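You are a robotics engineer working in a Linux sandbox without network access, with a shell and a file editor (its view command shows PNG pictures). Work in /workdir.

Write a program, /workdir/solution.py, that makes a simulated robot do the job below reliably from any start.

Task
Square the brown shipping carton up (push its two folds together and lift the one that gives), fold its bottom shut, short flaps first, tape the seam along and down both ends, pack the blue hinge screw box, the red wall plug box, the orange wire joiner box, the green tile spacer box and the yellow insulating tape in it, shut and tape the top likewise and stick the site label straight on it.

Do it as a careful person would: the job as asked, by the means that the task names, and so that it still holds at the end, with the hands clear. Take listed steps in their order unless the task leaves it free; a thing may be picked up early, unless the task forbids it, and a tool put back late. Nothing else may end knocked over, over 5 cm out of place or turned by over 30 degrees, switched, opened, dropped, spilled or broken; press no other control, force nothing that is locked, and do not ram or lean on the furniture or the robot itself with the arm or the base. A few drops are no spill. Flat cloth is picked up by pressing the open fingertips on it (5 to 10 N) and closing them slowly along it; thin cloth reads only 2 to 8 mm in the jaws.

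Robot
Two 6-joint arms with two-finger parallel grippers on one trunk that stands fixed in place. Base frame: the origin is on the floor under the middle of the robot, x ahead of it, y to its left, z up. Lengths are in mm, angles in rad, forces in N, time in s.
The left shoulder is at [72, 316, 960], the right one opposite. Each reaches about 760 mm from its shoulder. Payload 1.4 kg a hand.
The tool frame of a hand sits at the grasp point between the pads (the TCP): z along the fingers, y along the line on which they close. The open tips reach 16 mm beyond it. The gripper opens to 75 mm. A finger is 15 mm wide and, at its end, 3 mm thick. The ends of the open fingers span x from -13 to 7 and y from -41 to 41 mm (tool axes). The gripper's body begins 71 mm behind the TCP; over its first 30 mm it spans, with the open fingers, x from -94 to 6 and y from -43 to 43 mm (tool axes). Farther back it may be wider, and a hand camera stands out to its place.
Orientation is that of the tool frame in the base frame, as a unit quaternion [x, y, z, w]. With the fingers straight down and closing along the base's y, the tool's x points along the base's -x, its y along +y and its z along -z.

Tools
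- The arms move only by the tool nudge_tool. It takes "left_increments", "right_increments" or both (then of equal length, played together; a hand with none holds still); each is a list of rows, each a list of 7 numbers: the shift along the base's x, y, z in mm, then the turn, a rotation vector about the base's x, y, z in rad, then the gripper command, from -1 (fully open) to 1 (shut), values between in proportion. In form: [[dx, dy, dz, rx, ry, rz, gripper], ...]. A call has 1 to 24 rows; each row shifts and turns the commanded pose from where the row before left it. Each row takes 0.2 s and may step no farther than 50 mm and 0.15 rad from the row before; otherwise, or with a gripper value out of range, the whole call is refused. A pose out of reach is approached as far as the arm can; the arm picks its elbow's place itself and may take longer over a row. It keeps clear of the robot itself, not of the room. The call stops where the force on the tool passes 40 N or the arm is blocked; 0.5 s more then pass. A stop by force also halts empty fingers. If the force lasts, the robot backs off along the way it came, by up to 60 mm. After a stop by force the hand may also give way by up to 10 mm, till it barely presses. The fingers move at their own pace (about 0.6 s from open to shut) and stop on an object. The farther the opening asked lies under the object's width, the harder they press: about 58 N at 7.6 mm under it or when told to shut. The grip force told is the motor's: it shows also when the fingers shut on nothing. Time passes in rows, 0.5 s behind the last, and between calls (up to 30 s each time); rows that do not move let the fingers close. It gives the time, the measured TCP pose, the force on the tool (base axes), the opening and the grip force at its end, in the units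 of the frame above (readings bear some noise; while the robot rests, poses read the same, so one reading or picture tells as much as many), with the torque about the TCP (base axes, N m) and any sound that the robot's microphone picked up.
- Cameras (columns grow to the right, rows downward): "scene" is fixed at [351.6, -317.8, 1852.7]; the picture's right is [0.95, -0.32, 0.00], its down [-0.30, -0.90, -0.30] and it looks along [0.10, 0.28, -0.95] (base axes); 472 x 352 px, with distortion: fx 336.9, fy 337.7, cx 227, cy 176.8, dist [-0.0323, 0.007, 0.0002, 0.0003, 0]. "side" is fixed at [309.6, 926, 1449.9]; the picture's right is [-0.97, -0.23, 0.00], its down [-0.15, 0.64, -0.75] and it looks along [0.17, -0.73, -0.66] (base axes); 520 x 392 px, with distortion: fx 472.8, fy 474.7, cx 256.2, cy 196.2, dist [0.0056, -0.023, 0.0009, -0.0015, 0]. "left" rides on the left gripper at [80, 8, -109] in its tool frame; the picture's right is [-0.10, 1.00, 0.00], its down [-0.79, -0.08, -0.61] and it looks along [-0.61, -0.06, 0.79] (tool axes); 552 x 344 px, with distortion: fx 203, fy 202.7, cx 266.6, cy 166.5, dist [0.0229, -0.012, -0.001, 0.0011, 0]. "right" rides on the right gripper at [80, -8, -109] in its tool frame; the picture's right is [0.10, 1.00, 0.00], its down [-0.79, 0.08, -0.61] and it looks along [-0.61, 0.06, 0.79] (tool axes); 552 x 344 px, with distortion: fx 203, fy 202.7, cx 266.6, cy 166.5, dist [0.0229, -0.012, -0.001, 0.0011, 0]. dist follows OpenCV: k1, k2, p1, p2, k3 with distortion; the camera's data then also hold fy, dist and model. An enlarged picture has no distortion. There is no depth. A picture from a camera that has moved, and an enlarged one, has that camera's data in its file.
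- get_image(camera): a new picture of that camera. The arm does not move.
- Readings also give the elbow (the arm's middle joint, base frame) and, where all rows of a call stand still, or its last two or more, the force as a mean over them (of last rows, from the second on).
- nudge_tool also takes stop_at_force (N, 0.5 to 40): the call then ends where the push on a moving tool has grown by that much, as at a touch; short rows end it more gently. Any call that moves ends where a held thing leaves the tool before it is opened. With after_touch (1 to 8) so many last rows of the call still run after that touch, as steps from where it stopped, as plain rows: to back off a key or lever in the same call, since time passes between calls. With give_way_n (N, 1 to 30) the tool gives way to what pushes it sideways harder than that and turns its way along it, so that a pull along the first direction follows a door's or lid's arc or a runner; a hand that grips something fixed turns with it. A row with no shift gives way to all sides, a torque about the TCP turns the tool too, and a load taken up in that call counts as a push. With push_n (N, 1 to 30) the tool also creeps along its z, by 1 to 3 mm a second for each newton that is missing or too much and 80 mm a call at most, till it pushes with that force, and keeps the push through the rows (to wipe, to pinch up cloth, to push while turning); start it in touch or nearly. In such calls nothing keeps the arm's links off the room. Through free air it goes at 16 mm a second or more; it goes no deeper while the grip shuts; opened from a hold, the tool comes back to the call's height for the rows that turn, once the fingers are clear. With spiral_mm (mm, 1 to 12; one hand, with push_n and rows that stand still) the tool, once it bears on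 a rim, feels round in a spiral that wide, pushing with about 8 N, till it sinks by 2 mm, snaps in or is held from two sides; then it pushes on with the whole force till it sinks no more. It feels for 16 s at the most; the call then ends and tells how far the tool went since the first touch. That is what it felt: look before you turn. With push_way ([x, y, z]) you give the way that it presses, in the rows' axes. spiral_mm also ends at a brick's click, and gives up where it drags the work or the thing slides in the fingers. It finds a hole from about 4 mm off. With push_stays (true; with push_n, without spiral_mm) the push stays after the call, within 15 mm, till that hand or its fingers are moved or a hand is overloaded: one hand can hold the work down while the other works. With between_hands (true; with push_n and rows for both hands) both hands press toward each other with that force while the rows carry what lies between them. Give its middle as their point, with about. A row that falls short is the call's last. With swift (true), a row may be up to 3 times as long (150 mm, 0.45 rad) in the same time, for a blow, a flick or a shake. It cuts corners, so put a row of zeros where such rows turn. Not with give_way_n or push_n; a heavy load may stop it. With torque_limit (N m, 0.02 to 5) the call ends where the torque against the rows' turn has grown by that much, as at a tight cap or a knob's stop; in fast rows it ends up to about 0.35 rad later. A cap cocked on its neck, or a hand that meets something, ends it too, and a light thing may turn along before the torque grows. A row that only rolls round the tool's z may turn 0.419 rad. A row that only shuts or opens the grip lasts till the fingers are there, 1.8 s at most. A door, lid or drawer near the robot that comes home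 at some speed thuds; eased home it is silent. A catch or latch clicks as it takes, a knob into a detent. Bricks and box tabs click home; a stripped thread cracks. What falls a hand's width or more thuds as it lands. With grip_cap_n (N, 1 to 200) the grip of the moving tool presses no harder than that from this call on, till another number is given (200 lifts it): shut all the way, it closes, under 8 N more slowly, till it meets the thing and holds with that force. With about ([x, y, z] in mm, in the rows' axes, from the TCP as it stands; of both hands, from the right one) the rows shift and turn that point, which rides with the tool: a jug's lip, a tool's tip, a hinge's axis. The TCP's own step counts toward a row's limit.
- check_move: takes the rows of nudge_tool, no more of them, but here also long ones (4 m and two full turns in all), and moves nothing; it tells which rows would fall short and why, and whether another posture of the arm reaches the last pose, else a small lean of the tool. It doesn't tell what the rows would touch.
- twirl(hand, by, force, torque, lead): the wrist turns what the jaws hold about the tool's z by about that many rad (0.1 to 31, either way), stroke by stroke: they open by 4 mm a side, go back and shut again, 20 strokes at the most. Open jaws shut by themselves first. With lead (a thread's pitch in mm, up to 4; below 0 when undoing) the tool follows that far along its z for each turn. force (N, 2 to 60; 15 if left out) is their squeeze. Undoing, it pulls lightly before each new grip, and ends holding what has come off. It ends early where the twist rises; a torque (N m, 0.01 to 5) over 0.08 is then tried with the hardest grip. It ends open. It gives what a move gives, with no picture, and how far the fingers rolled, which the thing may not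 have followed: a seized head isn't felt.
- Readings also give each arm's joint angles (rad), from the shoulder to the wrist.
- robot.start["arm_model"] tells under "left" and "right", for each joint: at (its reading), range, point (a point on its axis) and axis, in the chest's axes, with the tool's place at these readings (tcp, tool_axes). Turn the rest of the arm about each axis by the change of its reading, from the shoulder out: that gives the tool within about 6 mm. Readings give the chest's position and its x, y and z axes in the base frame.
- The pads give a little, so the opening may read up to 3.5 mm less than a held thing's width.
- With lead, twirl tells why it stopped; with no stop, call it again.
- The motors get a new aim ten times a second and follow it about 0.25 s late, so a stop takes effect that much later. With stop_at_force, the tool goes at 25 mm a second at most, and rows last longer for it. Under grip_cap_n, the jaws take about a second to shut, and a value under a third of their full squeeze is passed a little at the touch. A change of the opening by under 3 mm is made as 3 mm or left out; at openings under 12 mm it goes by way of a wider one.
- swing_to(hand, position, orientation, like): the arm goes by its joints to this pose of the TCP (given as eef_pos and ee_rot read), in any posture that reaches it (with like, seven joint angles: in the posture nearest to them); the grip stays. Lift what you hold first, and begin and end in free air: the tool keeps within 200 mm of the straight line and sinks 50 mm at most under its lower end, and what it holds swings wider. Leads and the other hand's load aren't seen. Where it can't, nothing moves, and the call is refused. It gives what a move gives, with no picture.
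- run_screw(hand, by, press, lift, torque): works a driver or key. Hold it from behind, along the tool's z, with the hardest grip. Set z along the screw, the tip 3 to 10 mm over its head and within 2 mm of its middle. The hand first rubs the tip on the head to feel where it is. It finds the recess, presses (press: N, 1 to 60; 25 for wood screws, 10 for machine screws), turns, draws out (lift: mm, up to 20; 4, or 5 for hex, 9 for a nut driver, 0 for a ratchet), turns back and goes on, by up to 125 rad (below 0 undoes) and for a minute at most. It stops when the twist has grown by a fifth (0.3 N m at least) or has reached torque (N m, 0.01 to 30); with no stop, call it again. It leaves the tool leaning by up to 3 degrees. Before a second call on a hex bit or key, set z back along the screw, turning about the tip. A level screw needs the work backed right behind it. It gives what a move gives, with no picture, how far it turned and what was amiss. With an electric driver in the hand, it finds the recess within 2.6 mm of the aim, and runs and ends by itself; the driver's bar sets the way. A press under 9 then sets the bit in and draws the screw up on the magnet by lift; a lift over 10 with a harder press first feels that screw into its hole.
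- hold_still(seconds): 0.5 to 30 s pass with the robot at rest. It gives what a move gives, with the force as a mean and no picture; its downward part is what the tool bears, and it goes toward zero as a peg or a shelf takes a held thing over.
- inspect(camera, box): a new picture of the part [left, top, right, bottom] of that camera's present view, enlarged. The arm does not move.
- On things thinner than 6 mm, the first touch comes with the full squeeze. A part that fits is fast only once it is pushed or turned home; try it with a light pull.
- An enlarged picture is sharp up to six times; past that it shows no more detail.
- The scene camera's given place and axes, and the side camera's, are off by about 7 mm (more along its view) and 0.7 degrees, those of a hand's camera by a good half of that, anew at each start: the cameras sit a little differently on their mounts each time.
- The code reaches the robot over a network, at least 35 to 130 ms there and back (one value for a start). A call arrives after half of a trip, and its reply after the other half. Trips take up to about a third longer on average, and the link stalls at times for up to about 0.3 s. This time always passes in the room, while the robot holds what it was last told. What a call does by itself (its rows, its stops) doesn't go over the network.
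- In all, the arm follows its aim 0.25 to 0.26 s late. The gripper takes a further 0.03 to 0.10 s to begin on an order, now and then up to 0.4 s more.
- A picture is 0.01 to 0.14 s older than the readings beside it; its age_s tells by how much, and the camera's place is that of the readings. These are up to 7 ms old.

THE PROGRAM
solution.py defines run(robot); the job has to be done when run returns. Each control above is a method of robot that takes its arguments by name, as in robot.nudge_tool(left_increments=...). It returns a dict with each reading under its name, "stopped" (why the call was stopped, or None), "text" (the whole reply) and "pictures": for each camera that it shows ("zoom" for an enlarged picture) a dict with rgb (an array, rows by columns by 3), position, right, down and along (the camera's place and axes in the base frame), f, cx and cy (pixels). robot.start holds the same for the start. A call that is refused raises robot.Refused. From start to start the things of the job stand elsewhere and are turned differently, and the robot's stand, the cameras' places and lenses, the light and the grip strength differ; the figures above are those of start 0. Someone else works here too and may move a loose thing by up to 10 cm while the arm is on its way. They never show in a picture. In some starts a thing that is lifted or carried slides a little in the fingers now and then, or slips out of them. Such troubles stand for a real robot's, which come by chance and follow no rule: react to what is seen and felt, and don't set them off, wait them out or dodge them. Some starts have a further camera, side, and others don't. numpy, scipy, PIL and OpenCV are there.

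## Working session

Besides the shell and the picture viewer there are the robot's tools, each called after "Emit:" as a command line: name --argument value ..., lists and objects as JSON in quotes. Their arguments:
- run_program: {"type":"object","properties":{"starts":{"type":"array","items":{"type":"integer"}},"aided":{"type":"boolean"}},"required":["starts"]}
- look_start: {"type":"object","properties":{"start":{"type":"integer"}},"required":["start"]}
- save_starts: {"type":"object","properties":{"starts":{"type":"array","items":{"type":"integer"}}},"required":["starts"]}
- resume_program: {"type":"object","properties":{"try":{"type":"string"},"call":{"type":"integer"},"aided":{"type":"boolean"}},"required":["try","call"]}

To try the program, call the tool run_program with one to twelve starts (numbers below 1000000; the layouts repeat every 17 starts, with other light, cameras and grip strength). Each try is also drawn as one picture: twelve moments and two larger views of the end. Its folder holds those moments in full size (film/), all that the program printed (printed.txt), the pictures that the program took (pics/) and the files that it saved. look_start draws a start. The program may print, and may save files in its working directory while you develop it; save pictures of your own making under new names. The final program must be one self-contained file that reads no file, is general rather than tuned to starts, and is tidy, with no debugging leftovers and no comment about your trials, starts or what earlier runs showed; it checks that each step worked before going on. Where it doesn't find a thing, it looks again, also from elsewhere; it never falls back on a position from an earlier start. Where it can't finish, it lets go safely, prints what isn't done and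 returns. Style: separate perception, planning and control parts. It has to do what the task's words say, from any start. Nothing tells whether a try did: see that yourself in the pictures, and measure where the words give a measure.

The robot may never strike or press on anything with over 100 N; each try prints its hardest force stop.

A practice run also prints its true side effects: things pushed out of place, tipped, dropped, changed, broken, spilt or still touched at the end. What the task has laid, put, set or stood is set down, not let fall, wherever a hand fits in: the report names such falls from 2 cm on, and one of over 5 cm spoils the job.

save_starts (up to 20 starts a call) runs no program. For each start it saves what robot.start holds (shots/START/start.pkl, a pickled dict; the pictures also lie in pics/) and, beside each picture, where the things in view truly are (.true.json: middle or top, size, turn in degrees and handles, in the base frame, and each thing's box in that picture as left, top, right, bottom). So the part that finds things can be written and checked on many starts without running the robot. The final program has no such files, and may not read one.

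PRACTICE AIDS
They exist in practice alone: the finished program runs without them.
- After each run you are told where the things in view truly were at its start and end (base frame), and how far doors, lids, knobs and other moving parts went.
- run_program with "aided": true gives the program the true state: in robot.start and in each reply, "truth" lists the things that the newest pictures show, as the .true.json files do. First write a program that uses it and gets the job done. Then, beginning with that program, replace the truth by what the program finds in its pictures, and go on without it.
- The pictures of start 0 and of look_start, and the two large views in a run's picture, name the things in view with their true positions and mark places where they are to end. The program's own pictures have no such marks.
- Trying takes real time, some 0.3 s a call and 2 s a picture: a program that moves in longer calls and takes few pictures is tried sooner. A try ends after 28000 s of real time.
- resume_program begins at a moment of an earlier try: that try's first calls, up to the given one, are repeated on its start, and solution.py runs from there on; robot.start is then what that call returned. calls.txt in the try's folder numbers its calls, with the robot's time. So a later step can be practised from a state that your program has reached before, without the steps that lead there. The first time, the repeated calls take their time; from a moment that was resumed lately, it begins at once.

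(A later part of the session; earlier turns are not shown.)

```bash
cd /workdir; cat exp/lib1.py exp/common.py
```

```text
SV=((450,-30,870),700)
def look(r,name): r.snap(name,'side',*SV); r.carton(); return true_carton(r)
def pinch_pose(h,C,P,gam,lam=35,rho=0):
    s=SIDE[h]; inward=-s*C.R[:,0]*np.sign(C.R[1,0]); f=np.cross(-s*inward,Z); side=f*math.cos(rad(gam))-Z*math.sin(rad(gam))
    a=inward*math.cos(rad(lam))+side*math.sin(rad(lam))
    R=tool_axes(a,-inward)@rot(Z,s*rad(rho))
    return Pose(P-inward*(HALF_L+CARD/2+1)-R@vec(3 if rho else -3,0,16),R),inward
def quarter(r,A,C,closed,dest,off,F=7,g0=22,lam=33,rho=180,w=44,others=None):
    pp=lambda h,C,P,g:pinch_pose(h,C,P,g,lam,rho)
    boxes=things8()+[GUN8]+carton_boxes(C,lower=(rad(90),rad(90)) if closed else (0,0))
    com=np.array(off,float); P=C*com
    pre={}; A.set_grip(left=opening(w),right=opening(w))
    for h in HANDS:
        T,i=pp(h,C,P,g0); travel(A,h,T.moved(-i*25),boxes); pre[h]=(T,i)
    A.move(**{h:pressing(h,T,[(i*F,T*TIP)]) for h,(T,i) in pre.items()},step=5)
    look(r,'pinch')
    corners=np.array([[0,y,z] for y in(-88.5,88.5) for z in(-53 if closed else -137,137)])
    yaw=math.atan2(C.R[1,0],C.R[0,0])-math.pi/2
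    def at(th,lift,t):
        R=rot(Z,-yaw*t)@rot(C.R[:,0],rad(th))@C.R
        D=Pose((0,0,0),R); low=(D*corners)[:,2].min()
        xy=C.p[:2]+(np.array(dest)-C.p[:2])*t
        return Pose((xy[0],xy[1],740-low+lift),R)
    def go(Ds,gams,dz=0,**k):
        path={h:[] for h in HANDS}
        for D,g in zip(Ds,gams):
            for h in HANDS:
                T,i=pp(h,D,D*com,g); path[h].append(pressing(h,T,[(i*F+Z*dz,T*TIP)]))
        log('margins',[round(min(reach_margin(h,T)[1] for T in path[h]),2) for h in HANDS])
        A.move(**path,step=12,turn=0.07)
    ts=np.linspace(0,1,9)
    go([at(90*t,15,t) for t in ts],g0+90*ts,0.6); look(r,'90')
    end=at(90,0,1); go([end],[g0+90],-1)
    rel={h:pp(h,end,end*com,g0+90) for h in HANDS}
    A.move(**{h:T.moved(-i*30) for h,(T,i) in rel.items()},step=6)
    return look(r,'free')
def pitched(p,yaw=0): return rot(Z,yaw)@rot(Y,rad(p))@TOOL_AT_ZERO
def room(h,T,boxes,w):
    q,m=reach_margin(h,T)
    if m<0: return m,-99
    B=np.vstack([placed(hand_balls(w),T),link_balls(h,q)])
    return m,clearance(B,boxes+TRUNK+[TABLE])

def flap_turn(r,A,C,closed,dest,h='left',psi=-40,tilt=22,along=15):
    up=-np.sign(C.R[0,2]); side=np.sign(C.R[2,1]); yaw=math.atan2(C.R[1,0],C.R[0,0])-math.pi/2; s=SIDE[h]
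    a=vec(math.sin(rad(psi))*s,0,-up*math.cos(rad(psi))); c=-s*X
    hinge=vec(0,side*HALF_W,up*LONG_HINGE)
    def hand(D,bend,back=0):
        T=Pose((s*along,side*HALF_W,up*(LONG_HINGE+FLAP-14+back)),tool_axes(a,c))
        return D*T.turned(rot(X,rad(bend)),hinge)
    boxes=things8()+[GUN8]+carton_boxes(C,lower=(rad(90),rad(90)) if closed else (0,0))
    A.set_grip(**{h:opening(50)})
    G=hand(C,tilt); G0=Pose(hand(C,0).p+Z*5,G.R)
    travel(A,h,G0.moved(-X*50+Z*10),boxes); A.go(h,G0,step=15); look(r,'pre')
    A.play({h:[G0.blend(G,t) for t in np.linspace(0,1,5)]},{h:[SHUT]*5},grip_cap_n=20); look(r,'grip')
    corners=np.array([[0,y,z] for y in(-88.5,88.5) for z in(-53 if closed else -137,137)])
    edge=corners[np.argmax((C*corners)@(X-Z))]
    def at(th,lift):
        t=min(1,th/60); R=rot(Z,-yaw*t)@rot(C.R[:,0],rad(th))@C.R
        E=C*edge*(1-t)+t*vec(dest[0]-88.5,dest[1],740)
        return Pose(vec(E[0],E[1],740+lift)-R@edge,R)
    for th,lift,bend in((0,15,tilt),(15,15,tilt),(30,15,tilt),(45,15,tilt),(60,15,tilt),(68,0,15),(78,0,8),(90,0,0)):
        T=hand(at(th,lift),bend); log('th',th,'margin %.2f'%reach_margin(h,T)[1],'want',at(th,lift).p)
        A.go(h,pressing(h,T,[(Z*0.8,T.p)]),step=14,turn=0.08); look(r,'t%d'%th)
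    A.set_grip(rows=3,**{h:opening(30)})
    A.go(h,A.aim[h].moved(vec(-5,10,45)).turned(rot(Y,rad(-10)),A.aim[h].p))
    return look(r,'free')
def upright(x,y,flipped,yaw=0):
    R=rot(Z,yaw)@(np.column_stack([Y,X,-Z]) if flipped else np.column_stack([Y,-X,Z]))
    return Pose((x,y,877 if flipped else 793),R)
def true_up(r,A,C,dest):
    top=C.p[2]+SHORT_HINGE+FLAP-14; yaw=math.atan2(C.v[1],C.v[0])
    G={h:Pose(vec(*(C.p+SIDE[h]*HALF_L*C.u)[:2],top),pitched(70,yaw)) for h in HANDS}
    boxes=things8()+[GUN8]+carton_boxes(C)
    A.set_grip(left=opening(40),right=opening(40))
    for h in HANDS: travel(A,h,G[h].moved(vec(-15,0,48)),boxes)
    A.move(**G,step=15); A.set_grip(rows=4,cap=25,left=SHUT,right=SHUT); look(r,'gripped')
    E={h:Pose((dest[0],dest[1]+SIDE[h]*HALF_L,top),pitched(70)) for h in HANDS}
    A.move(**{h:[G[h].moved(Z*8),E[h].moved(Z*8),E[h]] for h in HANDS},step=8,turn=0.06); look(r,'trued')
    A.set_grip(rows=3,left=opening(30),right=opening(30))
    A.move(**{h:E[h].moved(vec(-15,0,48)) for h in HANDS})
    return look(r,'free')
def s_tip(C,h,a,d,gap=2,lean=None,F=0):
    """closed tip on the outer face of the short flap at hand h's end; C.p centre, flaps up"""
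    i=-SIDE[h]*Y; u=Z*math.cos(rad(a))+i*math.sin(rad(a)); n=-i*math.cos(rad(a))+Z*math.sin(rad(a))
    if lean is None: lean=np.interp(a,[0,90,135],[50,25,10])
    al=i*math.sin(rad(lean))-Z*math.cos(rad(lean))+X*0.2
    T=tip_pose(C.p+Z*SHORT_HINGE-i*HALF_L+u*d+n*gap,al,-i)
    return pressing(h,T,[(-n*F,T*TIP)])
def l_point(C,side,b,d,y,gap=3):
    """point on the outer face of a long flap (side +1 far, -1 near), and its normal"""
    i=-side*X; u=Z*math.cos(rad(b))+i*math.sin(rad(b)); n=-i*math.cos(rad(b))+Z*math.sin(rad(b))
    return C.p+Z*LONG_HINGE-i*HALF_W+u*d+n*gap+Y*y,n
def press_tip(h,p,R,F=(0,0,0),tip=vec(3,0,16)):
    T=Pose(p-R@tip,R); return pressing(h,T,[(F,p)])
def fork(C,lam,w,inside=20,depth=5,d=45,sig=65,h='left',F=(0,0,0)):
    s=SIDE[h]; l=rad(lam); n=vec(math.cos(l),0,math.sin(l)); up=vec(-math.sin(l),0,math.cos(l))
    R=tool_axes(-s*Y*math.sin(rad(sig))-up*math.cos(rad(sig)),-up)
    tip=C.p+vec(HALF_W-inside,s*(HALF_L-d),SHORT_HINGE+CARD/2-depth)
    T=Pose(tip+n*(w/2+3)-R@vec(7,0,16),R)
    return pressing(h,T,[(F,tip)])
def hold_pose(C,y,b=90,F=0,gap=3,w=60,pitch=35,az=-45):
    R=fwd(pitch,az); far=vec(5,w/2+1.5,16); half=(R@vec(0,w/2+1.5,0))[0]
    p,n=l_point(C,1,b,HALF_W-half,y+(R@vec(0,w/2+1.5,0))[1],gap)
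    T=Pose(p-R@far,R); return pressing('left',T,[(-n*F,T*vec(5,0,16) if b==90 else p)])
def frameK(C):
    u=C.u*np.sign(C.u[1]); v=C.v*np.sign(C.v[0])
    yaw=(math.atan2(u[1],u[0])-math.pi/2+math.atan2(v[1],v[0]))/2
    return flat_pose(*C.p,yaw)
def on(h,K,p,R,F=(0,0,0),tip=vec(5,0,16)):
    T=K*Pose(p-R@tip,R); return pressing(h,T,[(K.R@np.array(F,float),K*p)])
O=Pose()
def kboxes(K,up=(0,0),low=(0,0)):
    return things8()+[GUN8]+carton_boxes(K*Pose((0,0,0),rot(Z,math.pi/2)),upper=tuple(map(rad,up)),lower=tuple(map(rad,low)))
def far_tip(K,b,y=-45,gap=3,F=0,d=70):
    p,n=l_point(O,1,b,d,y,gap); return on('right',K,p,fwd(40+b/6,70)@rot(Z,rad(90)),-n*F)
def near_tip(K,b,d,y,gap=3,F=0,w=0,roll=0):
    p,n=l_point(O,-1,b,d,y,gap); return on('left',K,p,fwd(35,-45)@rot(Z,rad(roll)),-n*F,vec(5,-w/2,16))
def forkK(K,lam,w,inside,depth,d=45,F=(0,0,0),sig=65):
    l=rad(lam); n=vec(math.cos(l),0,math.sin(l)); up=vec(-math.sin(l),0,math.cos(l))
    R=tool_axes(-Y*math.sin(rad(sig))-up*math.cos(rad(sig)),-up)
    tip=vec(HALF_W-inside,HALF_L-d,SHORT_HINGE+CARD/2-depth)
    return on('left',K,tip,R,F,vec(7,0,16)-R.T@n*(w/2+3))
def astride(K,b,w,up,d=45,lead=0):
    """fork centred on the far flap at angle b, tips `up` from the hinge"""
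    p,n=l_point(O,1,b,up,HALF_L-d,0); l=rad(b+lead); u=vec(-math.sin(l),0,math.cos(l))
    return on('left',K,p,tool_axes(-Y*math.sin(rad(65))-u*math.cos(rad(65)),-u),(0,0,0),vec(7,0,16))
def do_fork(r,A,K,rest=66):
    boxes=kboxes(K,(rest,0))
    def right(a,F=0): return on('right',K,vec(-25,-HALF_L+60*math.sin(rad(a)),SHORT_HINGE+2+60*math.cos(rad(a))),fwd(50,75),(0,0,-F))
    travel(A,'right',right(rest-22),boxes)
    A.set_grip(left=opening(70))
    up=50*math.cos(rad(rest))+15
    travel(A,'left',forkK(K,15,70,28,-up,35),boxes)
    A.move(left=forkK(K,15,70,30,6,F=(0,0,-2.5)),right=[right(96,2)],step=8); look(r,'down')
    for steps in ([(18,55,30,6),(22,48,30,6),(26,42,30,6)],[(30,37,30,5),(34,32,30,4),(38,28,30,2)],[(44,22,30,-3),(50,16,30,-9),(56,12,29,-14),(63,10,28,-12)]):
        A.play({'left':[forkK(K,*s,F=(-2,0,-2.5)) for s in steps]},{'left':[opening(s[1]) for s in steps]},loose=True); look(r,'lam%d'%steps[-1][0])
    A.go('right',[right(50),right(45).moved(vec(0,-70,50))])
    S=((52,20),(44,30),(36,40),(30,45),(27,45))
    A.play({'left':[astride(K,b,w,30) for b,w in S]},{'left':[opening(w) for b,w in S]},loose=True); look(r,'loose')
    A.go('left',astride(K,27,45,55,-25))
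    return frameK(look(r,'out'))
def do_long(r,A,K):
    A.set_grip(left=SHUT); boxes=kboxes(K,(84,0))+kboxes(K,(84,27))
    travel(A,'left',near_tip(K,0,40,-45,22),boxes)
    travel(A,'right',far_tip(K,22,gap=15).moved(Z*40),boxes); A.go('right',far_tip(K,22,gap=15))
    A.move(left=near_tip(K,0,40,-45),right=far_tip(K,27),step=8); look(r,'ready')
    a0=27
    for a in (45,70,90):
        bs=np.linspace(a0,a,4)[1:]; a0=a
        A.move(right=[far_tip(K,b,F=5) for b in bs],left=[near_tip(K,0,40,-45,F=max(0,5*math.cos(rad(b))-1.5*math.sin(rad(b)))) for b in bs],step=15)
        C=look(r,'far%d'%a)
    A.move(right=far_tip(K,90,F=14),left=[near_tip(K,0,40,-45,15),near_tip(K,0,72,-15,15)],step=15); A.go('left',near_tip(K,0,72,-15),step=8)
    a0=0
    for a in (20,45,70,90):
        bs=np.linspace(a0,a,4)[1:]; a0=a
        A.move(left=[near_tip(K,b,72-b/15,-15+b/3,F=5) for b in bs],step=15); look(r,'near%d'%a)
def bridge(K,dz,pitch=43,y=60,x=-25,F=0,az=90):
    R=tool_axes(fwd(pitch,az).T[2],Z); p=vec(x,y,SHORT_HINGE+CARD/2+dz); T=K*Pose(p-R@vec(-13,0,16),R)
    return pressing('right',T,[(-Z*F/2,K*p),(-Z*F/2,K*(p-Y*100))])
def grab_far(K,b,up=55,d=35,sig=65,Fn=0,Fu=0):
    p,n=l_point(O,1,b,up,HALF_L-d,0); u=vec(-math.sin(rad(b)),0,math.cos(rad(b)))
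    return on('left',K,p,tool_axes(-Y*math.sin(rad(sig))-u*math.cos(rad(sig)),-u),-n*Fn-u*Fu,vec(0,0,16))
def bridge(K,dz,pitch=43,y=60,x=-55,F=0,az=105,lean=-10):
    R=rot(Z,rad(az-90))@rot(Y,rad(lean))@tool_axes(fwd(pitch,90).T[2],Z); p=vec(x,y,SHORT_HINGE+CARD/2+dz); T=K*Pose(p-R@vec(-13,0,16),R)
    return pressing('right',T,[(-Z*F/2,K*p),(-Z*F/2,K*(p-Y*100))])
def far_force(b,up=55,down=9):
    """normal and along-flap force so that the net push is nearly vertical"""
    Fn=350/up*min(1,0.3+b/10); return dict(Fn=Fn,Fu=min(down,Fn/max(math.tan(rad(b)),1e-3)))
def do_far(r,A,K):
    boxes=kboxes(K,(66,0)); B=lambda dz,F=0:bridge(K,dz,pitch=48,x=-47,F=F)
    A.set_grip(left=opening(34))
    travel(A,'right',B(55),boxes)
    G=grab_far(K,0); travel(A,'left',G.moved(-G.R[:,2]*55),boxes)
    A.move(right=B(2,6),left=G,step=14); look(r,'bridge')
    A.set_grip(rows=5,cap=25,left=SHUT)
    for bs in ((3,10,18),(26,34,38)):
        A.go('left',[grab_far(K,b,**far_force(b)) for b in bs],step=12,turn=0.08); look(r,'far%d'%bs[-1])
    A.go('right',[B(50).moved(-Y*10),B(60).moved(-Y*110)]); look(r,'off')
    A.go('left',[grab_far(K,b,**far_force(b)) for b in (48,58,66)],step=12,turn=0.08); look(r,'far66')
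    top=lambda b,gap,F=0:on('right',K,l_point(O,1,b,62,-30,gap)[0],fwd(55,70)@rot(Z,rad(90)),(0,0,-F))
    travel(A,'right',top(66,25),kboxes(K,(90,0))[:-12]+kboxes(K,(90,66))[-12:]); A.go('right',top(66,3,6),step=8); look(r,'tip')
    A.play({'left':[grab_far(K,66)]*3},{'left':[opening(16)]*3},loose=True)
    G=grab_far(K,66); A.go('left',G.moved(-G.R[:,2]*65),step=15); look(r,'out')
    A.go('right',[top(78,3,6),top(90,3,14)],step=10)
    return frameK(look(r,'flat'))
def do_near(r,A,K):
    A.set_grip(left=SHUT); boxes=kboxes(K,(90,0))
    travel(A,'left',near_tip(K,0,72,-5,22),boxes); A.go('left',near_tip(K,0,72,-5),step=8)
    a0=0
    for a in (20,45,70,90):
        bs=np.linspace(a0,a,4)[1:]; a0=a
        A.move(left=[near_tip(K,b,72-b/15,-5+b/3,F=5) for b in bs],step=15); look(r,'near%d'%a)
def holdK(K,y,F,w=54,roll=0,dz=0,pitch=35,az=-45,x=0):
    R=fwd(pitch,az)@rot(Z,rad(roll))
    return on('left',K,vec(x,y,LONG_HINGE+2+dz),R,(0,0,-F),vec(7,0,16))
def take_gun(r,A,boxes,end=-12):
    G=Pose((376,-413,766),fwd(90,2))
    A.set_grip(right=opening(42)); travel(A,'right',G.moved(Z*70),boxes)
    A.go('right',G,step=12); A.set_grip(right=SHUT,cap=9,rows=4)
    P=[Pose((G.p[0]+dx,G.p[1]+10,z),fwd(pi,0)) for dx,z,pi in ((3,800,90),(10,860,85),(16,930,75),(25,990,65),(50,1060,55),(90,1070,30),(130,1080,end))]
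    log([round(reach_margin('right',p)[1],2) for p in P])
    A.go('right',P,step=12,turn=0.06); A.set_grip(right=SHUT,cap=200,rows=3)
    r.snap('gun','side',(450,-400,950),600); gun_in_hand(r,A)
def palm(K,x,y,dz=0,F=0,az=-10,pitch=19,roll=90,w=60,Fx=0,Fy=0):
    R=fwd(pitch,az)@rot(Z,rad(roll)); tip=vec(-3,-np.sign(R[2,1])*(w/2+3),16)
    T=K*Pose(vec(x,y,LONG_HINGE+2+dz)-R@tip,R)
    return pressing('left',T,[(K.R@vec(Fx,Fy,-F),T*(tip-vec(0,0,15)))])
TOP=LONG_HINGE+CARD/2; END=HALF_L+CARD/2
def true_gun(r,A,H0):
    r.snap('g','side',A.read('right')*vec(120,0,50),500)
    g=r.truth['red tape gun']; h=np.array(g['handles'][0],float); c=np.array(g['centre'],float)
    R=Rotation.align_vectors([unit(c-h),A.read('right').R[:,1]],[unit(vec(93.7,17.7,0)),Y],weights=[100,1])[0].as_matrix()
    G=Pose(h,R); H=A.read('right').inv()*G
    log('true gun age',r.n-g['n'],'roller',G*ROLLER-(r.truth['carton']['centre']+vec(86.75,-2,0)),'in hand',H*ROLLER,H.p,'phi %.1f'%deg(math.atan2(-H.R[0,0],H.R[2,0])),'tau %.1f'%deg(math.atan2(R[1,0],-R[2,0])),'tilt',g['tilt'],'yaw',g['yaw'])
    return H if norm(H.p-H0.p)<30 else H0
def gunK(K,H,y,z,tau,Fy=0,Fz=0,x=0):
    G=K*gunpose((x,y,z),-Y,tau); return pressing('right',G*H.inv(),[(Z*3.9,G*GCOM),(K.R@vec(0,Fy,Fz),G*ROLLER)])
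def where(A,K,H,tag=''):
    log('   roller in K',tag,K.inv()*(A.read('right')*H*ROLLER))
def gunK(K,H,y,z,tau,Fy=0,Fz=0,x=0,az=0,lean=0):
    G=K*gunpose((x,y,z),-Y,tau).turned(rot(Z,rad(az))@rot(Y,rad(lean)),vec(x,y,z))
    return pressing('right',G*H.inv(),[(Z*3.9,G*GCOM),(K.R@vec(0,Fy,Fz),G*ROLLER)])
def put_gun(r,A,H,G0,s,boxes):
    phi=deg(math.atan2(-H.R[0,0],H.R[2,0])); pv=H*vec(-s,0,0); toe=G0*vec(245,0,-29); az=deg(G0.yaw); log('pivot in hand',pv)
    def at(th,p,dz=0,W=1.8):
        G=G0.turned(rot(G0.R[:,1],rad(th)),toe); R=fwd(p,az); c=G*vec(-s,0,0)+Z*dz
        return pressing('right',Pose(c-R@pv,R),[(Z*W,c)])
    th0=68; p0=th0+phi
    travel(A,'right',at(th0,p0,60,3.9),boxes,extra=placed(gun_balls(),H)); true_gun(r,A,H)
    A.go('right',at(th0,p0,0),step=10); true_gun(r,A,H)
    A.set_grip(right=SHUT,cap=9,rows=3)
    for ths in ((60,52,44),(36,28,20),(12,5,0)):
        A.go('right',[at(t,90+(p0-90)*t/th0,W=1.8 if t else 0) for t in ths],step=14,turn=0.09); true_gun(r,A,H); gun_in_hand(r,A)
    A.set_grip(right=opening(42),cap=200,rows=3); A.go('right',A.aim['right'].moved(Z*90)); true_gun(r,A,H); log(r.truth['red tape gun'])
def pinch(h,K,p,F=0,gap=0,lean=22,pitch=8,Fz=0):
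    s=SIDE[h]; R=fwd(pitch,-s*(90-lean))@rot(Z,rad(-s*90))
    return on(h,K,vec(p[0],s*(END+gap),p[1]),R,(0,-s*F,Fz),vec(-3,0,16))
def swing_over(r,A,K,dest,p=(-58,-11),F=5):
    boxes=kboxes(K,(90,90)); A.set_grip(left=SHUT,right=SHUT)
    for h in HANDS: travel(A,h,pinch(h,K,p,gap=30),boxes)
    A.move(**{h:pinch(h,K,p,gap=3) for h in HANDS},step=12); A.move(**{h:pinch(h,K,p,F) for h in HANDS},step=10); look(r,'pinch')
    a=K*vec(p[0],0,p[1]); b=vec(dest[0]+p[1],dest[1],740+88.5-p[0]); top=740+math.hypot(88.5-p[0],137+p[1])+12
    def go(c,yaw,tag,Fz=0.6):
        A.move(**{h:pinch(h,flat_pose(*c,yaw),(0,0),F,Fz=Fz) for h in HANDS},step=10); look(r,tag)
    go(vec(a[0]+10,a[1],(a[2]+top)/2),K.yaw,'half'); go(vec(a[0]+40,a[1],top),K.yaw,'top'); go(vec(b[0]-25,b[1],top),0,'over'); go(b,0,'down',-0.5)
    A.move(**{h:pinch(h,flat_pose(*b,0),(0,0),gap=35) for h in HANDS},step=12)
    return look(r,'free')
TIP=vec(-2,0,16)
def tip_pose(p,along,cam=-X):
    R=tool_axes(along,cam); return Pose(np.array(p,float)-R@TIP,R)
def tp(h,p,along,F=(0,0,0),cam=-X):
    P=tip_pose(p,along,cam); return pressing(h,P,[(F,P*TIP)])
def settle(A,h,goal,n=3,tol=0.7):
    for i in range(n):
        m=A.read(h); e=goal.p-m.p
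        if norm(e)<tol: break
        A.go(h,A.aim[h].moved(e))
def touch_z(A,h,p,along,cam=-X,F=2.5):
    A.go(h,tp(h,p,along,(0,0,-F),cam),step=4)
    return (A.read(h)*TIP)
def fwd(pitch,az=0):
    a=vec(math.cos(rad(pitch))*math.cos(rad(az)),math.cos(rad(pitch))*math.sin(rad(az)),-math.sin(rad(pitch)))
    c=vec(-math.sin(rad(pitch))*math.cos(rad(az)),-math.sin(rad(pitch))*math.sin(rad(az)),-math.cos(rad(pitch)))
    return tool_axes(a,c)
def gun_in_hand(r,A,tag='',hand='right'):
    g=r.truth['red tape gun']; T=A.read(hand).inv()
    h=T*np.array(g['handles'][0]); c=T*np.array(g['centre'])
    log('GUN',tag,'age',r.n-g['n'],'centre',g['centre'],'tilt',g['tilt'],'low',g['foot_top_z'][0],'in hand: handle',h,'phi %.0f'%deg(math.atan2(h[0]-c[0],c[2]-h[2])),'c-h',c-h)
ROLLER=vec(235,-33,0); GCOM=vec(115,15,0)
def held(phi,h):
    F=vec(-math.sin(rad(phi)),0,math.cos(rad(phi))); return Pose(h,np.column_stack([F,Y,np.cross(F,Y)]))
def gunpose(p,m,tau):
    tau=rad(tau); F=-Z*math.cos(tau)-m*math.sin(tau); Rr=m*math.cos(tau)-Z*math.sin(tau)
    R=np.column_stack([F,-Rr,np.cross(F,-Rr)]); return Pose(np.array(p,float)-R@ROLLER,R)
def gun_aim(H,p,m,tau,F=(0,0,0)):
    G=gunpose(p,m,tau); return pressing('right',G*H.inv(),[(Z*3.9,G*GCOM),(F,G*ROLLER)])
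OTHER={'left':'right','right':'left'}
def arm_balls(A,h,extra=None):
    B=[placed(hand_balls(round(A.width(h))),A.read(h)),link_balls(h,A.joints(h))]
    if extra is not None: B.append(placed(extra,A.read(h)))
    return np.vstack(B)
def travel(A,h,goal,boxes,extra=None,oextra=None,comp=None):
    q1,m=reach_margin(h,goal)
    if m<0: raise Blocked('out of reach %s %s %.2f'%(h,goal.p,m))
    o=hand_balls(round(A.width(h)))
    if extra is not None: o=np.vstack([o,extra])
    S=Space(h,o,boxes,arm_balls(A,OTHER[h],oextra))
    q0=A.joints(h); log('   travel',h,'clear %.0f -> %.0f margin %.2f'%(S.clearance(q0),S.clearance(q1),m))
    P=S.poses(q0,q1)
    if comp: P=[comp(p) for p in P]
    return A.go(h,P,step=48,turn=0.145)
def things8():
    B=[Box(flat_pose(x,y,z,rad(a)),s) for x,y,z,a,s in((334,324,759,128,(90,52,38)),(338,191,760,36,(110,70,40)),(647,234,758,154,(75,48,36)),(455,246,757,-9,(85,54,34)),(480,332,749,0,(56,56,19)),(410,-515,777,-90,(120,140,76)))]
    return B+[Box(Pose((860,-100,900)),(200,500,340))]
GUN8=Box(flat_pose(494,-391,769,rad(2)),(307,125,58))
def true_carton(r):
    """Pose of the squared carton from the truth (x: toward the left wall, z: toward the top)."""
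    T=r.truth; n=T['carton']['n']; P=[];Q=[]
    M={'carton':('centre',(0,-HALF_W,0)),'carton back wall':('centre',(0,HALF_W,0)),'carton left wall':('centre',(HALF_L,0,0)),'carton right wall':('centre',(-HALF_L,0,0)),'carton inside':('top',(0,0,-45))}
    for a,u in(('front',(0,-HALF_W,LONG_HINGE)),('back',(0,HALF_W,LONG_HINGE)),('left',(HALF_L,0,SHORT_HINGE)),('right',(-HALF_L,0,SHORT_HINGE))):
        M['carton %s top flap'%a]=('pivot',u); M['carton %s bottom flap'%a]=('pivot',(u[0],u[1],-u[2]))
    for k,(f,u) in M.items():
        if k in T and T[k]['n']==r.n and k!='carton inside': P.append(T[k][f]); Q.append(u)
    P=np.array(P,float);Q=np.array(Q,float)
    R=Rotation.align_vectors(P-P.mean(0),Q-Q.mean(0))[0].as_matrix(); C=Pose(P.mean(0)-R@Q.mean(0),R)
    if len(P)>=6:
        M=np.linalg.lstsq(np.c_[Q,np.ones(len(Q))],P,rcond=None)[0]; C.u,C.v=unit(M[0]),unit(M[1]); C.shear=deg(math.asin(C.u@C.v))
    else: C.u,C.v,C.shear=R[:,0],R[:,1],0
    log('TRUE carton shear %.0f'%C.shear,C.p,'x',100*R[:,0],'z',100*R[:,2],'n',len(P),'res %.1f'%np.abs(C*Q-P).max())
    return C
def gun_balls():
    B=[beads((-60,0,0),(60,0,0),13,12),beads((235,-33,-20),(235,-33,20),12,10),beads((215,-25,-27),(70,0,-27),6,12)]
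    for a in np.arange(0,360,24):
        for z in(-14,14): B.append([[136+43*math.cos(rad(a)),25+43*math.sin(rad(a)),z,14]])
    return np.vstack(B)
```

```bash
cd /workdir; for f in e4 e5 h3 h4 h5 l1 l2 t_cal t_cal5; do echo "## $f"; cat exp/$f.py; done; cat mk.sh dry.py lg
```

```text
## e4
def body(r):
    A=Arms(r)
    A.set_grip(right=SHUT,left=SHUT)
    aL=(1,0,-1.1); cL=Y; aR=(0.1,0.2,-1)
    A.move(right=[tip_pose((470,-220,850),aR),tip_pose((470,-220,765),aR)],left=[tip_pose((328,-25,850),aL,cL),tip_pose((326,-25,765),aL,cL)])
    touch_z(A,'right',(470,-220,753),aR,F=6)
    t=touch_z(A,'left',(326,-25,740),aL,cL); log('table',t)
    r.snap('a','left')
    z=t[2]+5.5
    g=tip_pose((324,-25,z),aL,cL); A.go('left',g); settle(A,'left',g)
    r.snap('b','left')
    A.go('left',A.aim['left'].moved(vec(24,0,0)),step=4)
    r.snap('c','left'); r.carton()
    t=A.read('left')*TIP; log(t)
    A.go('left',tp('left',(t[0],t[1],742),aL,(1,0,-8),cL),step=5)
    r.snap('d','left'); r.carton()
    A.move(right=[tip_pose((470,-220,790),aR),tip_pose((440,-300,790),aR),tip_pose((440,-300,750),aR)])
    A.go('right',tp('right',(440,-298,740),aR,(0,0,-1)),step=5)
    A.go('right',tp('right',(440,-290,741),aR,(0,3,0)),step=5)
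    r.carton()
    for a in (8,15,25,40,55,70,90,105,120):
        f=a/90
        A.move(right=tp('right',(440,-120-155*np.cos(rad(a))-6*np.sin(rad(a)),738+155*np.sin(rad(a))),(0.1,0.2+0.5*f,-1),(0,2,1)),step=12)
        r.carton(a)
        if a in (25,90,120): r.snap('e','side',(470,-80,780),700)
    for a in (105,90,75,60):
        f=a/90
        A.move(right=tp('right',(440,-120-155*np.cos(rad(a))-6*np.sin(rad(a)),738+155*np.sin(rad(a))),(0.1,0.2+0.5*f,-1),(0,0,0)),step=12)
        r.carton(a)
    A.rest(5); r.carton()
    r.snap('f','side',(470,-80,780),700)
## e5
def body(r):
    A=resume(r,7,34)
    def arc(a,F=(0,0,0),R=155):
        f=min(a,100)/90
        A.move(right=tp('right',(440,-114-R*np.cos(rad(a))-6*np.sin(rad(a)),738+R*np.sin(rad(a))),(0.1,0.2+0.5*f,-1),F),step=15)
        r.carton(a)
    for a in (45,30,15): arc(a)
    r.snap('a','side',(470,-80,780),700)
    for a in (30,50,70,90,110,130,140): arc(a,(0,1,0))
    r.snap('b','side',(470,-80,780),700)
    A.rest(5); r.carton()
    for a in (125,110,90,70,50,30): arc(a)
    r.snap('c','side',(470,-80,780),700)
## h3
def body(r):
    A=resume(r,48,202)
    K=frameK(look(r,'a')); H=true_gun(r,A,held(-72,(36.3,-2.4,22.1)))
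    def g(steps,tag,step=12,x=3,pic=None,**k):
        A.go('right',[gunK(K,H,*s,x=x,**k) for s in steps],step=step); where(A,K,H,tag)
        if pic is not None: r.snap(tag,'side',K*vec(0,pic,TOP-20),330); r.carton()
    g([(28,TOP+35,50)],'over',step=25); H=true_gun(r,A,H)
    g([(28,TOP+12,50,0,-6.5)],'press',pic=0)
    g([(-108,TOP+12,55,0,-6.5)],'roll',pic=-70); H=true_gun(r,A,H)
    g([(-108,TOP+20,58),(-END-20,TOP+12,62),(-END-18,TOP-20,65)],'edge')
    g([(-END-12,TOP-20,65,6,0)],'leg',pic=-100); true_gun(r,A,H)
    g([(-END-12,TOP-58,65,6,0)],'down',step=8)
    for tau in (50,40,30,22): g([(-END-16,TOP-58,tau)],'cut%d'%tau,pic=-100)
    g([(-END-70,TOP-40,40),(-END-70,TOP+50,30)],'away',step=25,pic=-100)
    A.go('left',[palm(K,38,85,dz=0,F=4,az=-45),palm(K,38,85,dz=25,az=-45),palm(K,-42,-55,dz=25,az=-15),palm(K,-42,-55,F=18,az=-15)],step=20)
    k=dict(az=18,lean=0)
    g([(0,TOP+50,25),(END+30,TOP+35,12),(END+30,TOP-55,12)],'left',step=30,**k); H=true_gun(r,A,H)
    A.go('left',palm(K,-42,-55,F=18,az=-15,Fy=3))
    for F in (1,3,4.5,6): g([(END+12,TOP-55,12,-F,0)],'lleg%g'%F,pic=100 if F in (1,6) else None,**k)
    true_gun(r,A,H)
    g([(END+12,TOP-19,12,-6,0)],'lup',step=8,pic=100,**k)
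    g([(END+20,TOP-19,12),(END+18,TOP+20,15),(108,TOP+22,25)],'ledge',**k); H=true_gun(r,A,H)
    g([(108,TOP+12,25,0,-6.5)],'lpress',pic=70,**k)
    g([(20,TOP+12,25,0,-6.5)],'lroll',pic=50,**k)
    for tau in (10,-5): g([(20,TOP+16,tau)],'lcut%d'%tau,pic=50,**k)
    for z in (50,80,110): g([(20,TOP+z,25)],'lift%d'%z,**k)
    g([(-150,TOP+90,35)],'away',step=25,pic=0)
    r.snap('sc','scene',K*vec(0,0,TOP),400)
## h4
def body(r):
    A=resume(r,49,232)
    K=frameK(look(r,'a')); H=true_gun(r,A,held(-72,(36.3,-2.4,22.1)))
    def g(steps,tag,step=12,x=3,pic=None,**k):
        A.go('right',[gunK(K,H,*s,x=x,**k) for s in steps],step=step); where(A,K,H,tag)
        if pic is not None: true_gun(r,A,H)
    A.go('left',palm(K,-42,-55,F=22,az=-15,Fy=4))
    k=dict(az=15,lean=-4)
    g([(END+25,TOP-56,10)],'left',**k)
    for F in (4,6,7,8,9): g([(END+12,TOP-56,8,-F,0)],'lleg%g'%F,pic=1 if F in(7,9) else None,**k)
    k=dict(az=8,lean=-4)
    g([(END+12,TOP-56,8,-9,0)],'az8',pic=1,**k)
    for z in (46,36,26,18): g([(END+12,TOP-z,8,-9,0)],'lup%d'%z,step=8,pic=1,**k)
    g([(END+20,TOP-19,12),(END+18,TOP+20,20),(108,TOP+22,25)],'ledge',az=10); H=true_gun(r,A,H)
    g([(112,TOP+12,25,0,-7.5)],'lpress',pic=70,az=10)
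    g([(20,TOP+12,25,0,-7.5)],'lroll',pic=50,az=10)
    g([(20,TOP+45,25),(-190,TOP+60,25)],'away',step=25,pic=0)
    A.go('left',[palm(K,-42,-55,F=3,az=-15),palm(K,-42,-55,dz=40,az=-15)],step=20)
    travel(A,'left',tip_pose(K*vec(0,END+90,TOP+30),vec(0.1,0.1,-1),vec(-0.3,1,0)),kboxes(K,(90,90)),oextra=placed(gun_balls(),H)); r.snap('hand','left',K*vec(0,END,0),260)
## h5
def body(r):
    A=resume(r,51,264)
    K=frameK(look(r,'a')); H=true_gun(r,A,held(-72,(36.3,-2.4,22.1)))
    put_gun(r,A,H,flat_pose(403,-405,769,rad(2)),38,kboxes(K,(90,90))[:6]+kboxes(K,(90,90))[6:7]+kboxes(K,(90,90))[8:])
    C=swing_over(r,A,K,(490,-25))
    A.move(left=A.aim['left'].moved(vec(0,20,100)),right=A.aim['right'].moved(vec(0,-20,100)))
    if abs(C.R[0,2])>0.9: C=flap_turn(r,A,C,True,(440,-25))
## l1
def lab(r,tag,at,size=300):
    r.snap(tag,'side',at,size); t=r.truth.get('site label'); log('LABEL',tag,r.n-t['n'],{k:v for k,v in t.items() if k not in('name','n','box')})
def body(r):
    A=resume(r,52,281)
    K=frameK(look(r,'a')); boxes=kboxes(K,(90,90))
    r.snap('board','scene',(830,-100,790),330)
    L=flat_pose(390,-515,815,0)
    def g(x=-42,z=0,p=18,al=20,back=0):
        R=fwd(p,al)@rot(Z,rad(90)); return L*Pose(vec(x,0,z)-R@vec(-3,0,16+back),R)
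    A.set_grip(right=opening(30))
    travel(A,'right',g(back=35),boxes); settle(A,'right',g(back=35)); r.snap('pre','right')
    A.go('right',A.aim['right'].moved(g().p-g(back=35).p),step=10); r.snap('in','right'); lab(r,'in',L.p)
    A.set_grip(right=SHUT,cap=20,rows=4); r.snap('grip','right'); lab(r,'grip',L.p)
    for z in (20,45,75,110):
        A.go('right',g(x=-42,z=z),step=8); lab(r,'up%d'%z,L.p+Z*z/2)
    r.snap('held','right')
## l2
def lab(r,tag,at,size=260):
    r.snap(tag,'side',at,size); t=r.truth.get('site label'); log('LABEL',tag,r.n-t['n'],{k:v for k,v in t.items() if k not in('name','n','box','size')},r.truth['carton']['centre'])
def body(r):
    A=resume(r,53,306)
    K=frameK(look(r,'a')); boxes=kboxes(K,(90,90))
    L=K*flat_pose(-25,0,TOP,rad(65)); log(L.p)
    def g(x=-42,z=0,p=20,al=20,F=0):
        R=fwd(p,al)@rot(Z,rad(90)); T=L*Pose(vec(x,0,z)-R@vec(-3,0,16),R); return pressing('right',T,[(-Z*F,T*TIP)])
    def t(x,y,z,F=0):
        R=fwd(50,-120); T=L*Pose(vec(x,y,z)-R@vec(-3,0,16),R); return pressing('left',T,[(-Z*F,T*TIP)])
    A.set_grip(left=SHUT)
    A.go('right',A.aim['right'].moved(vec(20,0,110)))
    travel(A,'right',g(x=-27,z=85),boxes+[Box(K*Pose((0,0,TOP)),(260,330,130))]); settle(A,'right',g(x=-27,z=85)); lab(r,'over',L.p)
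    for x,z in ((-27,55),(-35,38),(-40,20)):
        A.go('right',g(x,z),step=8); lab(r,'z%d'%z,L.p)
    A.go('right',g(-42,9),step=8); lab(r,'down',L.p)
    travel(A,'left',t(45,0,40),boxes)
    for x in (45,25): A.go('left',[t(x,0,20),t(x,0,2,6),t(x,0,2,6),t(x,0,20)],step=15)
    A.go('left',[t(5,0,20),t(5,0,2,10)],step=15); lab(r,'hold',L.p)
    A.set_grip(right=opening(14),rows=3,loose=True); lab(r,'open',L.p)
    for x in (-55,-70,-85,-100):
        A.go('right',g(x,14),step=6,loose=True); lab(r,'out',L.p)
    A.go('right',g(-120,40),step=10,loose=True); lab(r,'away',L.p)
    A.go('left',t(5,0,20))
    for x in (-12,-30,-48):
        A.go('left',[t(x,0,25),t(x,0,2,6),t(x,0,2,6),t(x,0,25)],step=15); lab(r,'p%d'%x,L.p)
    A.go('left',t(50,0,80)); lab(r,'end',L.p)
## t_cal
exec(open('/workdir/exp/offline.py').read())
KK=1.25
def feat(im):
    g=np.log(im.astype(np.float32).mean(-1)+8)
    return cv2.GaussianBlur(g,(0,0),1.2)-cv2.GaussianBlur(g,(0,0),7)
def prepare(s):
    S=snaps2(57,s,'whole')+snaps2(57,s,'tile'); views=[View(p[0]) for p in S]; T=truth(s)
    P=plane(150,950,-750,650,740,KK)
    C=flat_pose(*T['carton']['centre'],rad(T['carton']['yaw']+90)); L=C.inv()*P
    on=(abs(L[...,0])<141)&(L[...,1]<126)&(L[...,1]>-296); P[...,2][on]=np.interp(L[...,1][on],[-50,120],[753,748])
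    M=mosaic(views,P); F=feat(M)
    hsv=cv2.cvtColor(cv2.GaussianBlur(M,(0,0),2),cv2.COLOR_RGB2HSV); med=np.median(hsv[200:450,300:800].reshape(-1,3),0)
    bad=((hsv[...,1]>med[1]+60)|(hsv[...,2]<0.62*med[2])).astype(np.uint8); bad=cv2.morphologyEx(bad,cv2.MORPH_OPEN,np.ones((7,7)))
    white=cv2.morphologyEx(((hsv[...,1]<med[1]*0.45)).astype(np.uint8),cv2.MORPH_OPEN,np.ones((25,25)))
    ok=cv2.dilate(bad|white,np.ones((45,45)))==0
    pts=cv2.goodFeaturesToTrack(F,600,0.004,12,mask=ok.astype(np.uint8),blockSize=9)[:,0].astype(int)
    return views,P,M,F,pts
def match(v,P,F,pts,search,h=14):
    im=v.sample(P)[0]; uv=v.project(P); c=v.pose.inv()*P
    ok=v.inside(uv,3)&(c[...,2]>30)&(np.linalg.norm(c,axis=-1)<2.2*(v.pose.p[2]-740))
    ok=cv2.erode(ok.astype(np.uint8),np.ones((2*h+1,2*h+1))); G=feat(im); A=[];B=[]
    for x,y in pts:
        m=h+search
        if min(x,y)<m or x>=F.shape[1]-m or y>=F.shape[0]-m or not ok[y,x]: continue
        r=cv2.matchTemplate(G[y-m:y+m+1,x-m:x+m+1],F[y-h:y+h+1,x-h:x+h+1],cv2.TM_CCOEFF_NORMED); _,best,_,(i,j)=cv2.minMaxLoc(r)
        if best<0.75 or min(i,j)==0 or max(i,j)==2*search: continue
        sub=lambda a,b,c:0.5*(a-c)/(a-2*b+c-1e-9)
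        d=vec(j-search+sub(*r[j-1:j+2,i]),i-search+sub(*r[j,i-1:i+2]))
        A.append(P[y,x]); B.append(v.project(P[y,x]-KK*vec(*d,0)))
    return np.array(A),np.array(B)
def pnp(v,A,B,thr):
    n=v.normalised(B); I=v.pose.inv()
    ok,rv,tv,inl=cv2.solvePnPRansac(A,n,np.eye(3),None,log_rot(I.R).reshape(3,1),I.p.reshape(3,1).copy(),True,300,thr/203)
    if not ok: return None
    v.pose=Pose(tv.ravel(),exp_rot(rv.ravel())).inv(); return inl.ravel()
if __name__=='__main__':
  out={}
  for s in (8,3,13,2):
    views,P,M,F,pts=prepare(s); D=[]
    if s==8:
        im=bright(M); [cv2.circle(im,tuple(map(int,p)),3,(255,0,0),1) for p in pts]; show(im)
    for h in HANDS:
        for p,rd,tr in snaps2(57,s,'p_'+h):
            v=View(p); p0=v.pose; inl=None
            for search,thr in((24,2.5),(6,1.2),(3,0.8)):
                A,B=match(v,P,F,pts,search)
                inl=pnp(v,A,B,thr) if len(A)>=8 else None
                if inl is None: break
            if inl is None: print(s,h,'fail',len(A)); continue
            T=rpose(rd,h); T2=v.pose*p0.inv()*T
            print(s,h[0],len(A),len(inl),'rms %.2f'%np.sqrt(((v.project(A[inl])-B[inl])**2).sum(1).mean()),'dTCP',T2.p-T.p,'drot(tool)',np.degrees(log_rot(T.R.T@T2.R)))
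            D.append((h,p,rd,views[0].project(A[inl]),A[inl][:,2],B[inl]))
    out[s]=(snaps2(57,s,'whole')[0][0],D)
  pickle.dump(out,open('/tmp/cal.pkl','wb'))
## t_cal5
__name__='x'; exec(open('/workdir/exp/t_cal3.py').read())
from scipy.sparse import lil_matrix
ARMS=[]
for s in out:
    p0,obs=load(s); S=Pose(*TC[s])
    for h in HANDS:
        O=[o for o in obs if o[0]==h]; ARMS.append((s,h,O,[pts(S,o) for o in O]))
# globals: 0-5 flex, 6-11 backlash, 12 f, 13,14 cx cy, 15-17 base rot, 18-20 tool shift, 21 k1, 22-24 base shift
NG=25; NA=12
def run(use):
    sg=np.full(NG,1e-3)
    for k,(a,b,sig) in dict(flex=(0,6,[1,5,5,40,40,40]),back=(6,12,20),lens=(12,15,[20,3,3]),R=(15,18,30),T=(18,21,10),k=(21,22,20),B=(22,25,20)).items():
        if k in use: sg[a:b]=sig
    sa=np.r_[[40]*6,[5]*3,[8 if 'b' in use else 1e-2]*3]
    def arm(g,x,A):
        s,h,O,PP=A; r=[x/sa]; m=vec(1,SIDE[h],1)
        for o,P in zip(O,PP):
            T=arm_frames(h,o[1]+(x[:6]+g[:6]*o[5]+g[6:12]*np.tanh(o[5]/0.05))/1000)[4].turned(exp_rot(g[15:18]*vec(SIDE[h],1,SIDE[h])/1000),arm_base(h)).moved(x[9:12]+g[22:25]*m)*Pose(g[18:21]*m)
            c=(T*Pose((0,0,0),exp_rot(x[6:9]/1000))*MT[s,h]).inv()*P; n=c[:,:2]/c[:,2:]
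            n=n*(1+g[12]/1000+g[21]/1000*(n**2).sum(1,keepdims=True))+g[13:15]/203
            r.append(((n-o[4])*203/1.0).ravel())
        return np.concatenate(r)
    res=lambda v:np.concatenate([v[:NG]/sg]+[arm(v[:NG],v[NG+NA*i:NG+NA*i+NA],A) for i,A in enumerate(ARMS)])
    v0=np.zeros(NG+NA*len(ARMS)); J=lil_matrix((len(res(v0)),len(v0))); J[:,:NG]=1; k=NG
    for i,A in enumerate(ARMS):
        n=len(arm(v0[:NG],v0[:NA],A)); J[k:k+n,NG+NA*i:NG+NA*i+NA]=1; k+=n
    from scipy.optimize._numdiff import approx_derivative,group_columns
    grp=group_columns(J); v=v0
    for it in range(5):
        r=res(v); Jm=approx_derivative(res,v,method='2-point',abs_step=1e-3,sparsity=(J,grp)).toarray(); w=1/(1+r**2)**.25; w[:NG]=1
        v=v-np.linalg.lstsq(Jm*w[:,None],r*w,rcond=None)[0]
    r=res(v); g=v[:NG]
    print(use,'cost %.0f'%(2*(np.sqrt(1+r**2)-1)).sum(),'rms %.3f'%np.sqrt((r**2).mean()),'flex',g[:6],'back',g[6:12],'lens',g[12:15],g[21].round(),'R',g[15:18],'T',g[18:21],'B',g[22:])
    return v
for use in (['flex'],['flex','b'],['flex','b','back'],['flex','b','lens','k'],['flex','b','R'],['flex','b','T'],['flex','b','back','T','B','lens','k','R']):
    v=run(use)
for i,A in enumerate(ARMS): print(A[:2],v[NG+NA*i:NG+NA*i+NA].round())
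#!/bin/bash
# usage: mk.sh exp/file.py  -> solution.py = library + dev helpers + experiment
cd /workdir; cat src/[a-y]_*.py src/z_dev.py exp/common.py exp/lib1.py "$1" > solution.py
printf '\n\ndef run(robot):\n    dev_run(robot, body)\n' >> solution.py
python3 -m py_compile solution.py
#!/usr/bin/env python3
"""dry.py RUN CALL : kinematic dry run of solution.py from that moment"""
import sys,os,glob,pickle,numpy as np
from scipy.spatial.transform import Rotation
os.makedirs('/tmp/dry',exist_ok=True); os.chdir('/tmp/dry')
G={}; exec(compile(open('/workdir/solution.py').read(),'solution.py','exec'),G)
run,call=int(sys.argv[1]),int(sys.argv[2])
H=pickle.load(open(glob.glob('/workdir/runs/%03d_*/hist.pkl'%run)[0],'rb'))
H=[e for e in H if e[0]>0]
rep=[e[3] for e in H if e[0]<=call and 'left_eef_pos' in e[3]][-1]
tr={}
for e in H:
    if e[0]<=call+1:
        for t in e[3].get('truth',[]): tr[t['name']]=t
class Fake:
    Refused=RuntimeError
    def __init__(s):
        s.start=dict(rep,pictures={},truth=list(tr.values())); s.r=dict(s.start); s.n=call
        s.P={h:G['Pose'](rep[h+'_eef_pos'],Rotation.from_quat(rep[h+'_ee_rot']).as_matrix()) for h in G['HANDS']}
    def nudge_tool(s,**k):
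        s.n+=1; out=[]; r=dict(s.r,stopped=None,text=''); Q={}
        for h in G['HANDS']:
            rows=k.get(h+'_increments')
            if not rows: continue
            ms=[];Q[h]=[]
            for row in rows:
                assert np.linalg.norm(row[:3])<=50.001 and np.linalg.norm(row[3:6])<=0.1501,row
                s.P[h]=G['Pose'](s.P[h].p+row[:3],G['exp_rot'](row[3:6])@s.P[h].R)
                q,m=G['reach_margin'](h,s.P[h]); ms.append((m,s.P[h].p,q)); Q[h].append(q)
            m,p,qq=min(ms,key=lambda t:t[0])
            out.append('%s %.2f'%(h[0],m)+(' !!! at %s q %s'%(p.round(),np.degrees(qq).round()) if m<0.05 else ''))
            r[h+'_eef_pos']=list(s.P[h].p); r[h+'_ee_rot']=list(Rotation.from_matrix(s.P[h].R).as_quat())
            r[h+'_joint angles']=list(np.insert(q,2,0)); r[h+'_grip_width']=(1-rows[-1][6])*37.5
            r['time_s']=s.r['time_s']+0.5+0.2*len(rows)
        B={h:np.vstack([G['placed'](G['hand_balls'](round(r[h+'_grip_width'])),s.P[h]),G['link_balls'](h,np.delete(r[h+'_joint angles'],2))]) for h in G['HANDS']}
        gap=G['gap_between'](B['left'],B['right']); tk=min(G['clearance'](b,G['TRUNK']) for b in B.values())
        if '-v' in sys.argv or '!!!' in ''.join(out) or gap<15 or tk<10: print('#%d'%s.n,*out,'arms gap %.0f trunk %.0f'%(gap,tk))
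        s.r=r; return r
    def hold_still(s,seconds): s.n+=1; return s.r
f=Fake(); Spy=G['Spy']
def snap(self,*a,**k): self.n+=1; f.n+=1; self._take(f.start)
Spy.snap=snap
G['run'](f); print('dry done at',f.n,'t',round(f.r['time_s']))
t=open('log.txt').read()
if 'Traceback' in t: print(t[t.index('Traceback'):][-900:])
#!/bin/bash
d=$(ls -d /workdir/runs/* | sort -V | tail -1); [ -n "$1" ] && [ "$1" != - ] && d=$(ls -d /workdir/runs/$(printf %03d $1)_*)
cat $d/log.txt | sed 's/  */ /g; s/\[ /[/g'
```

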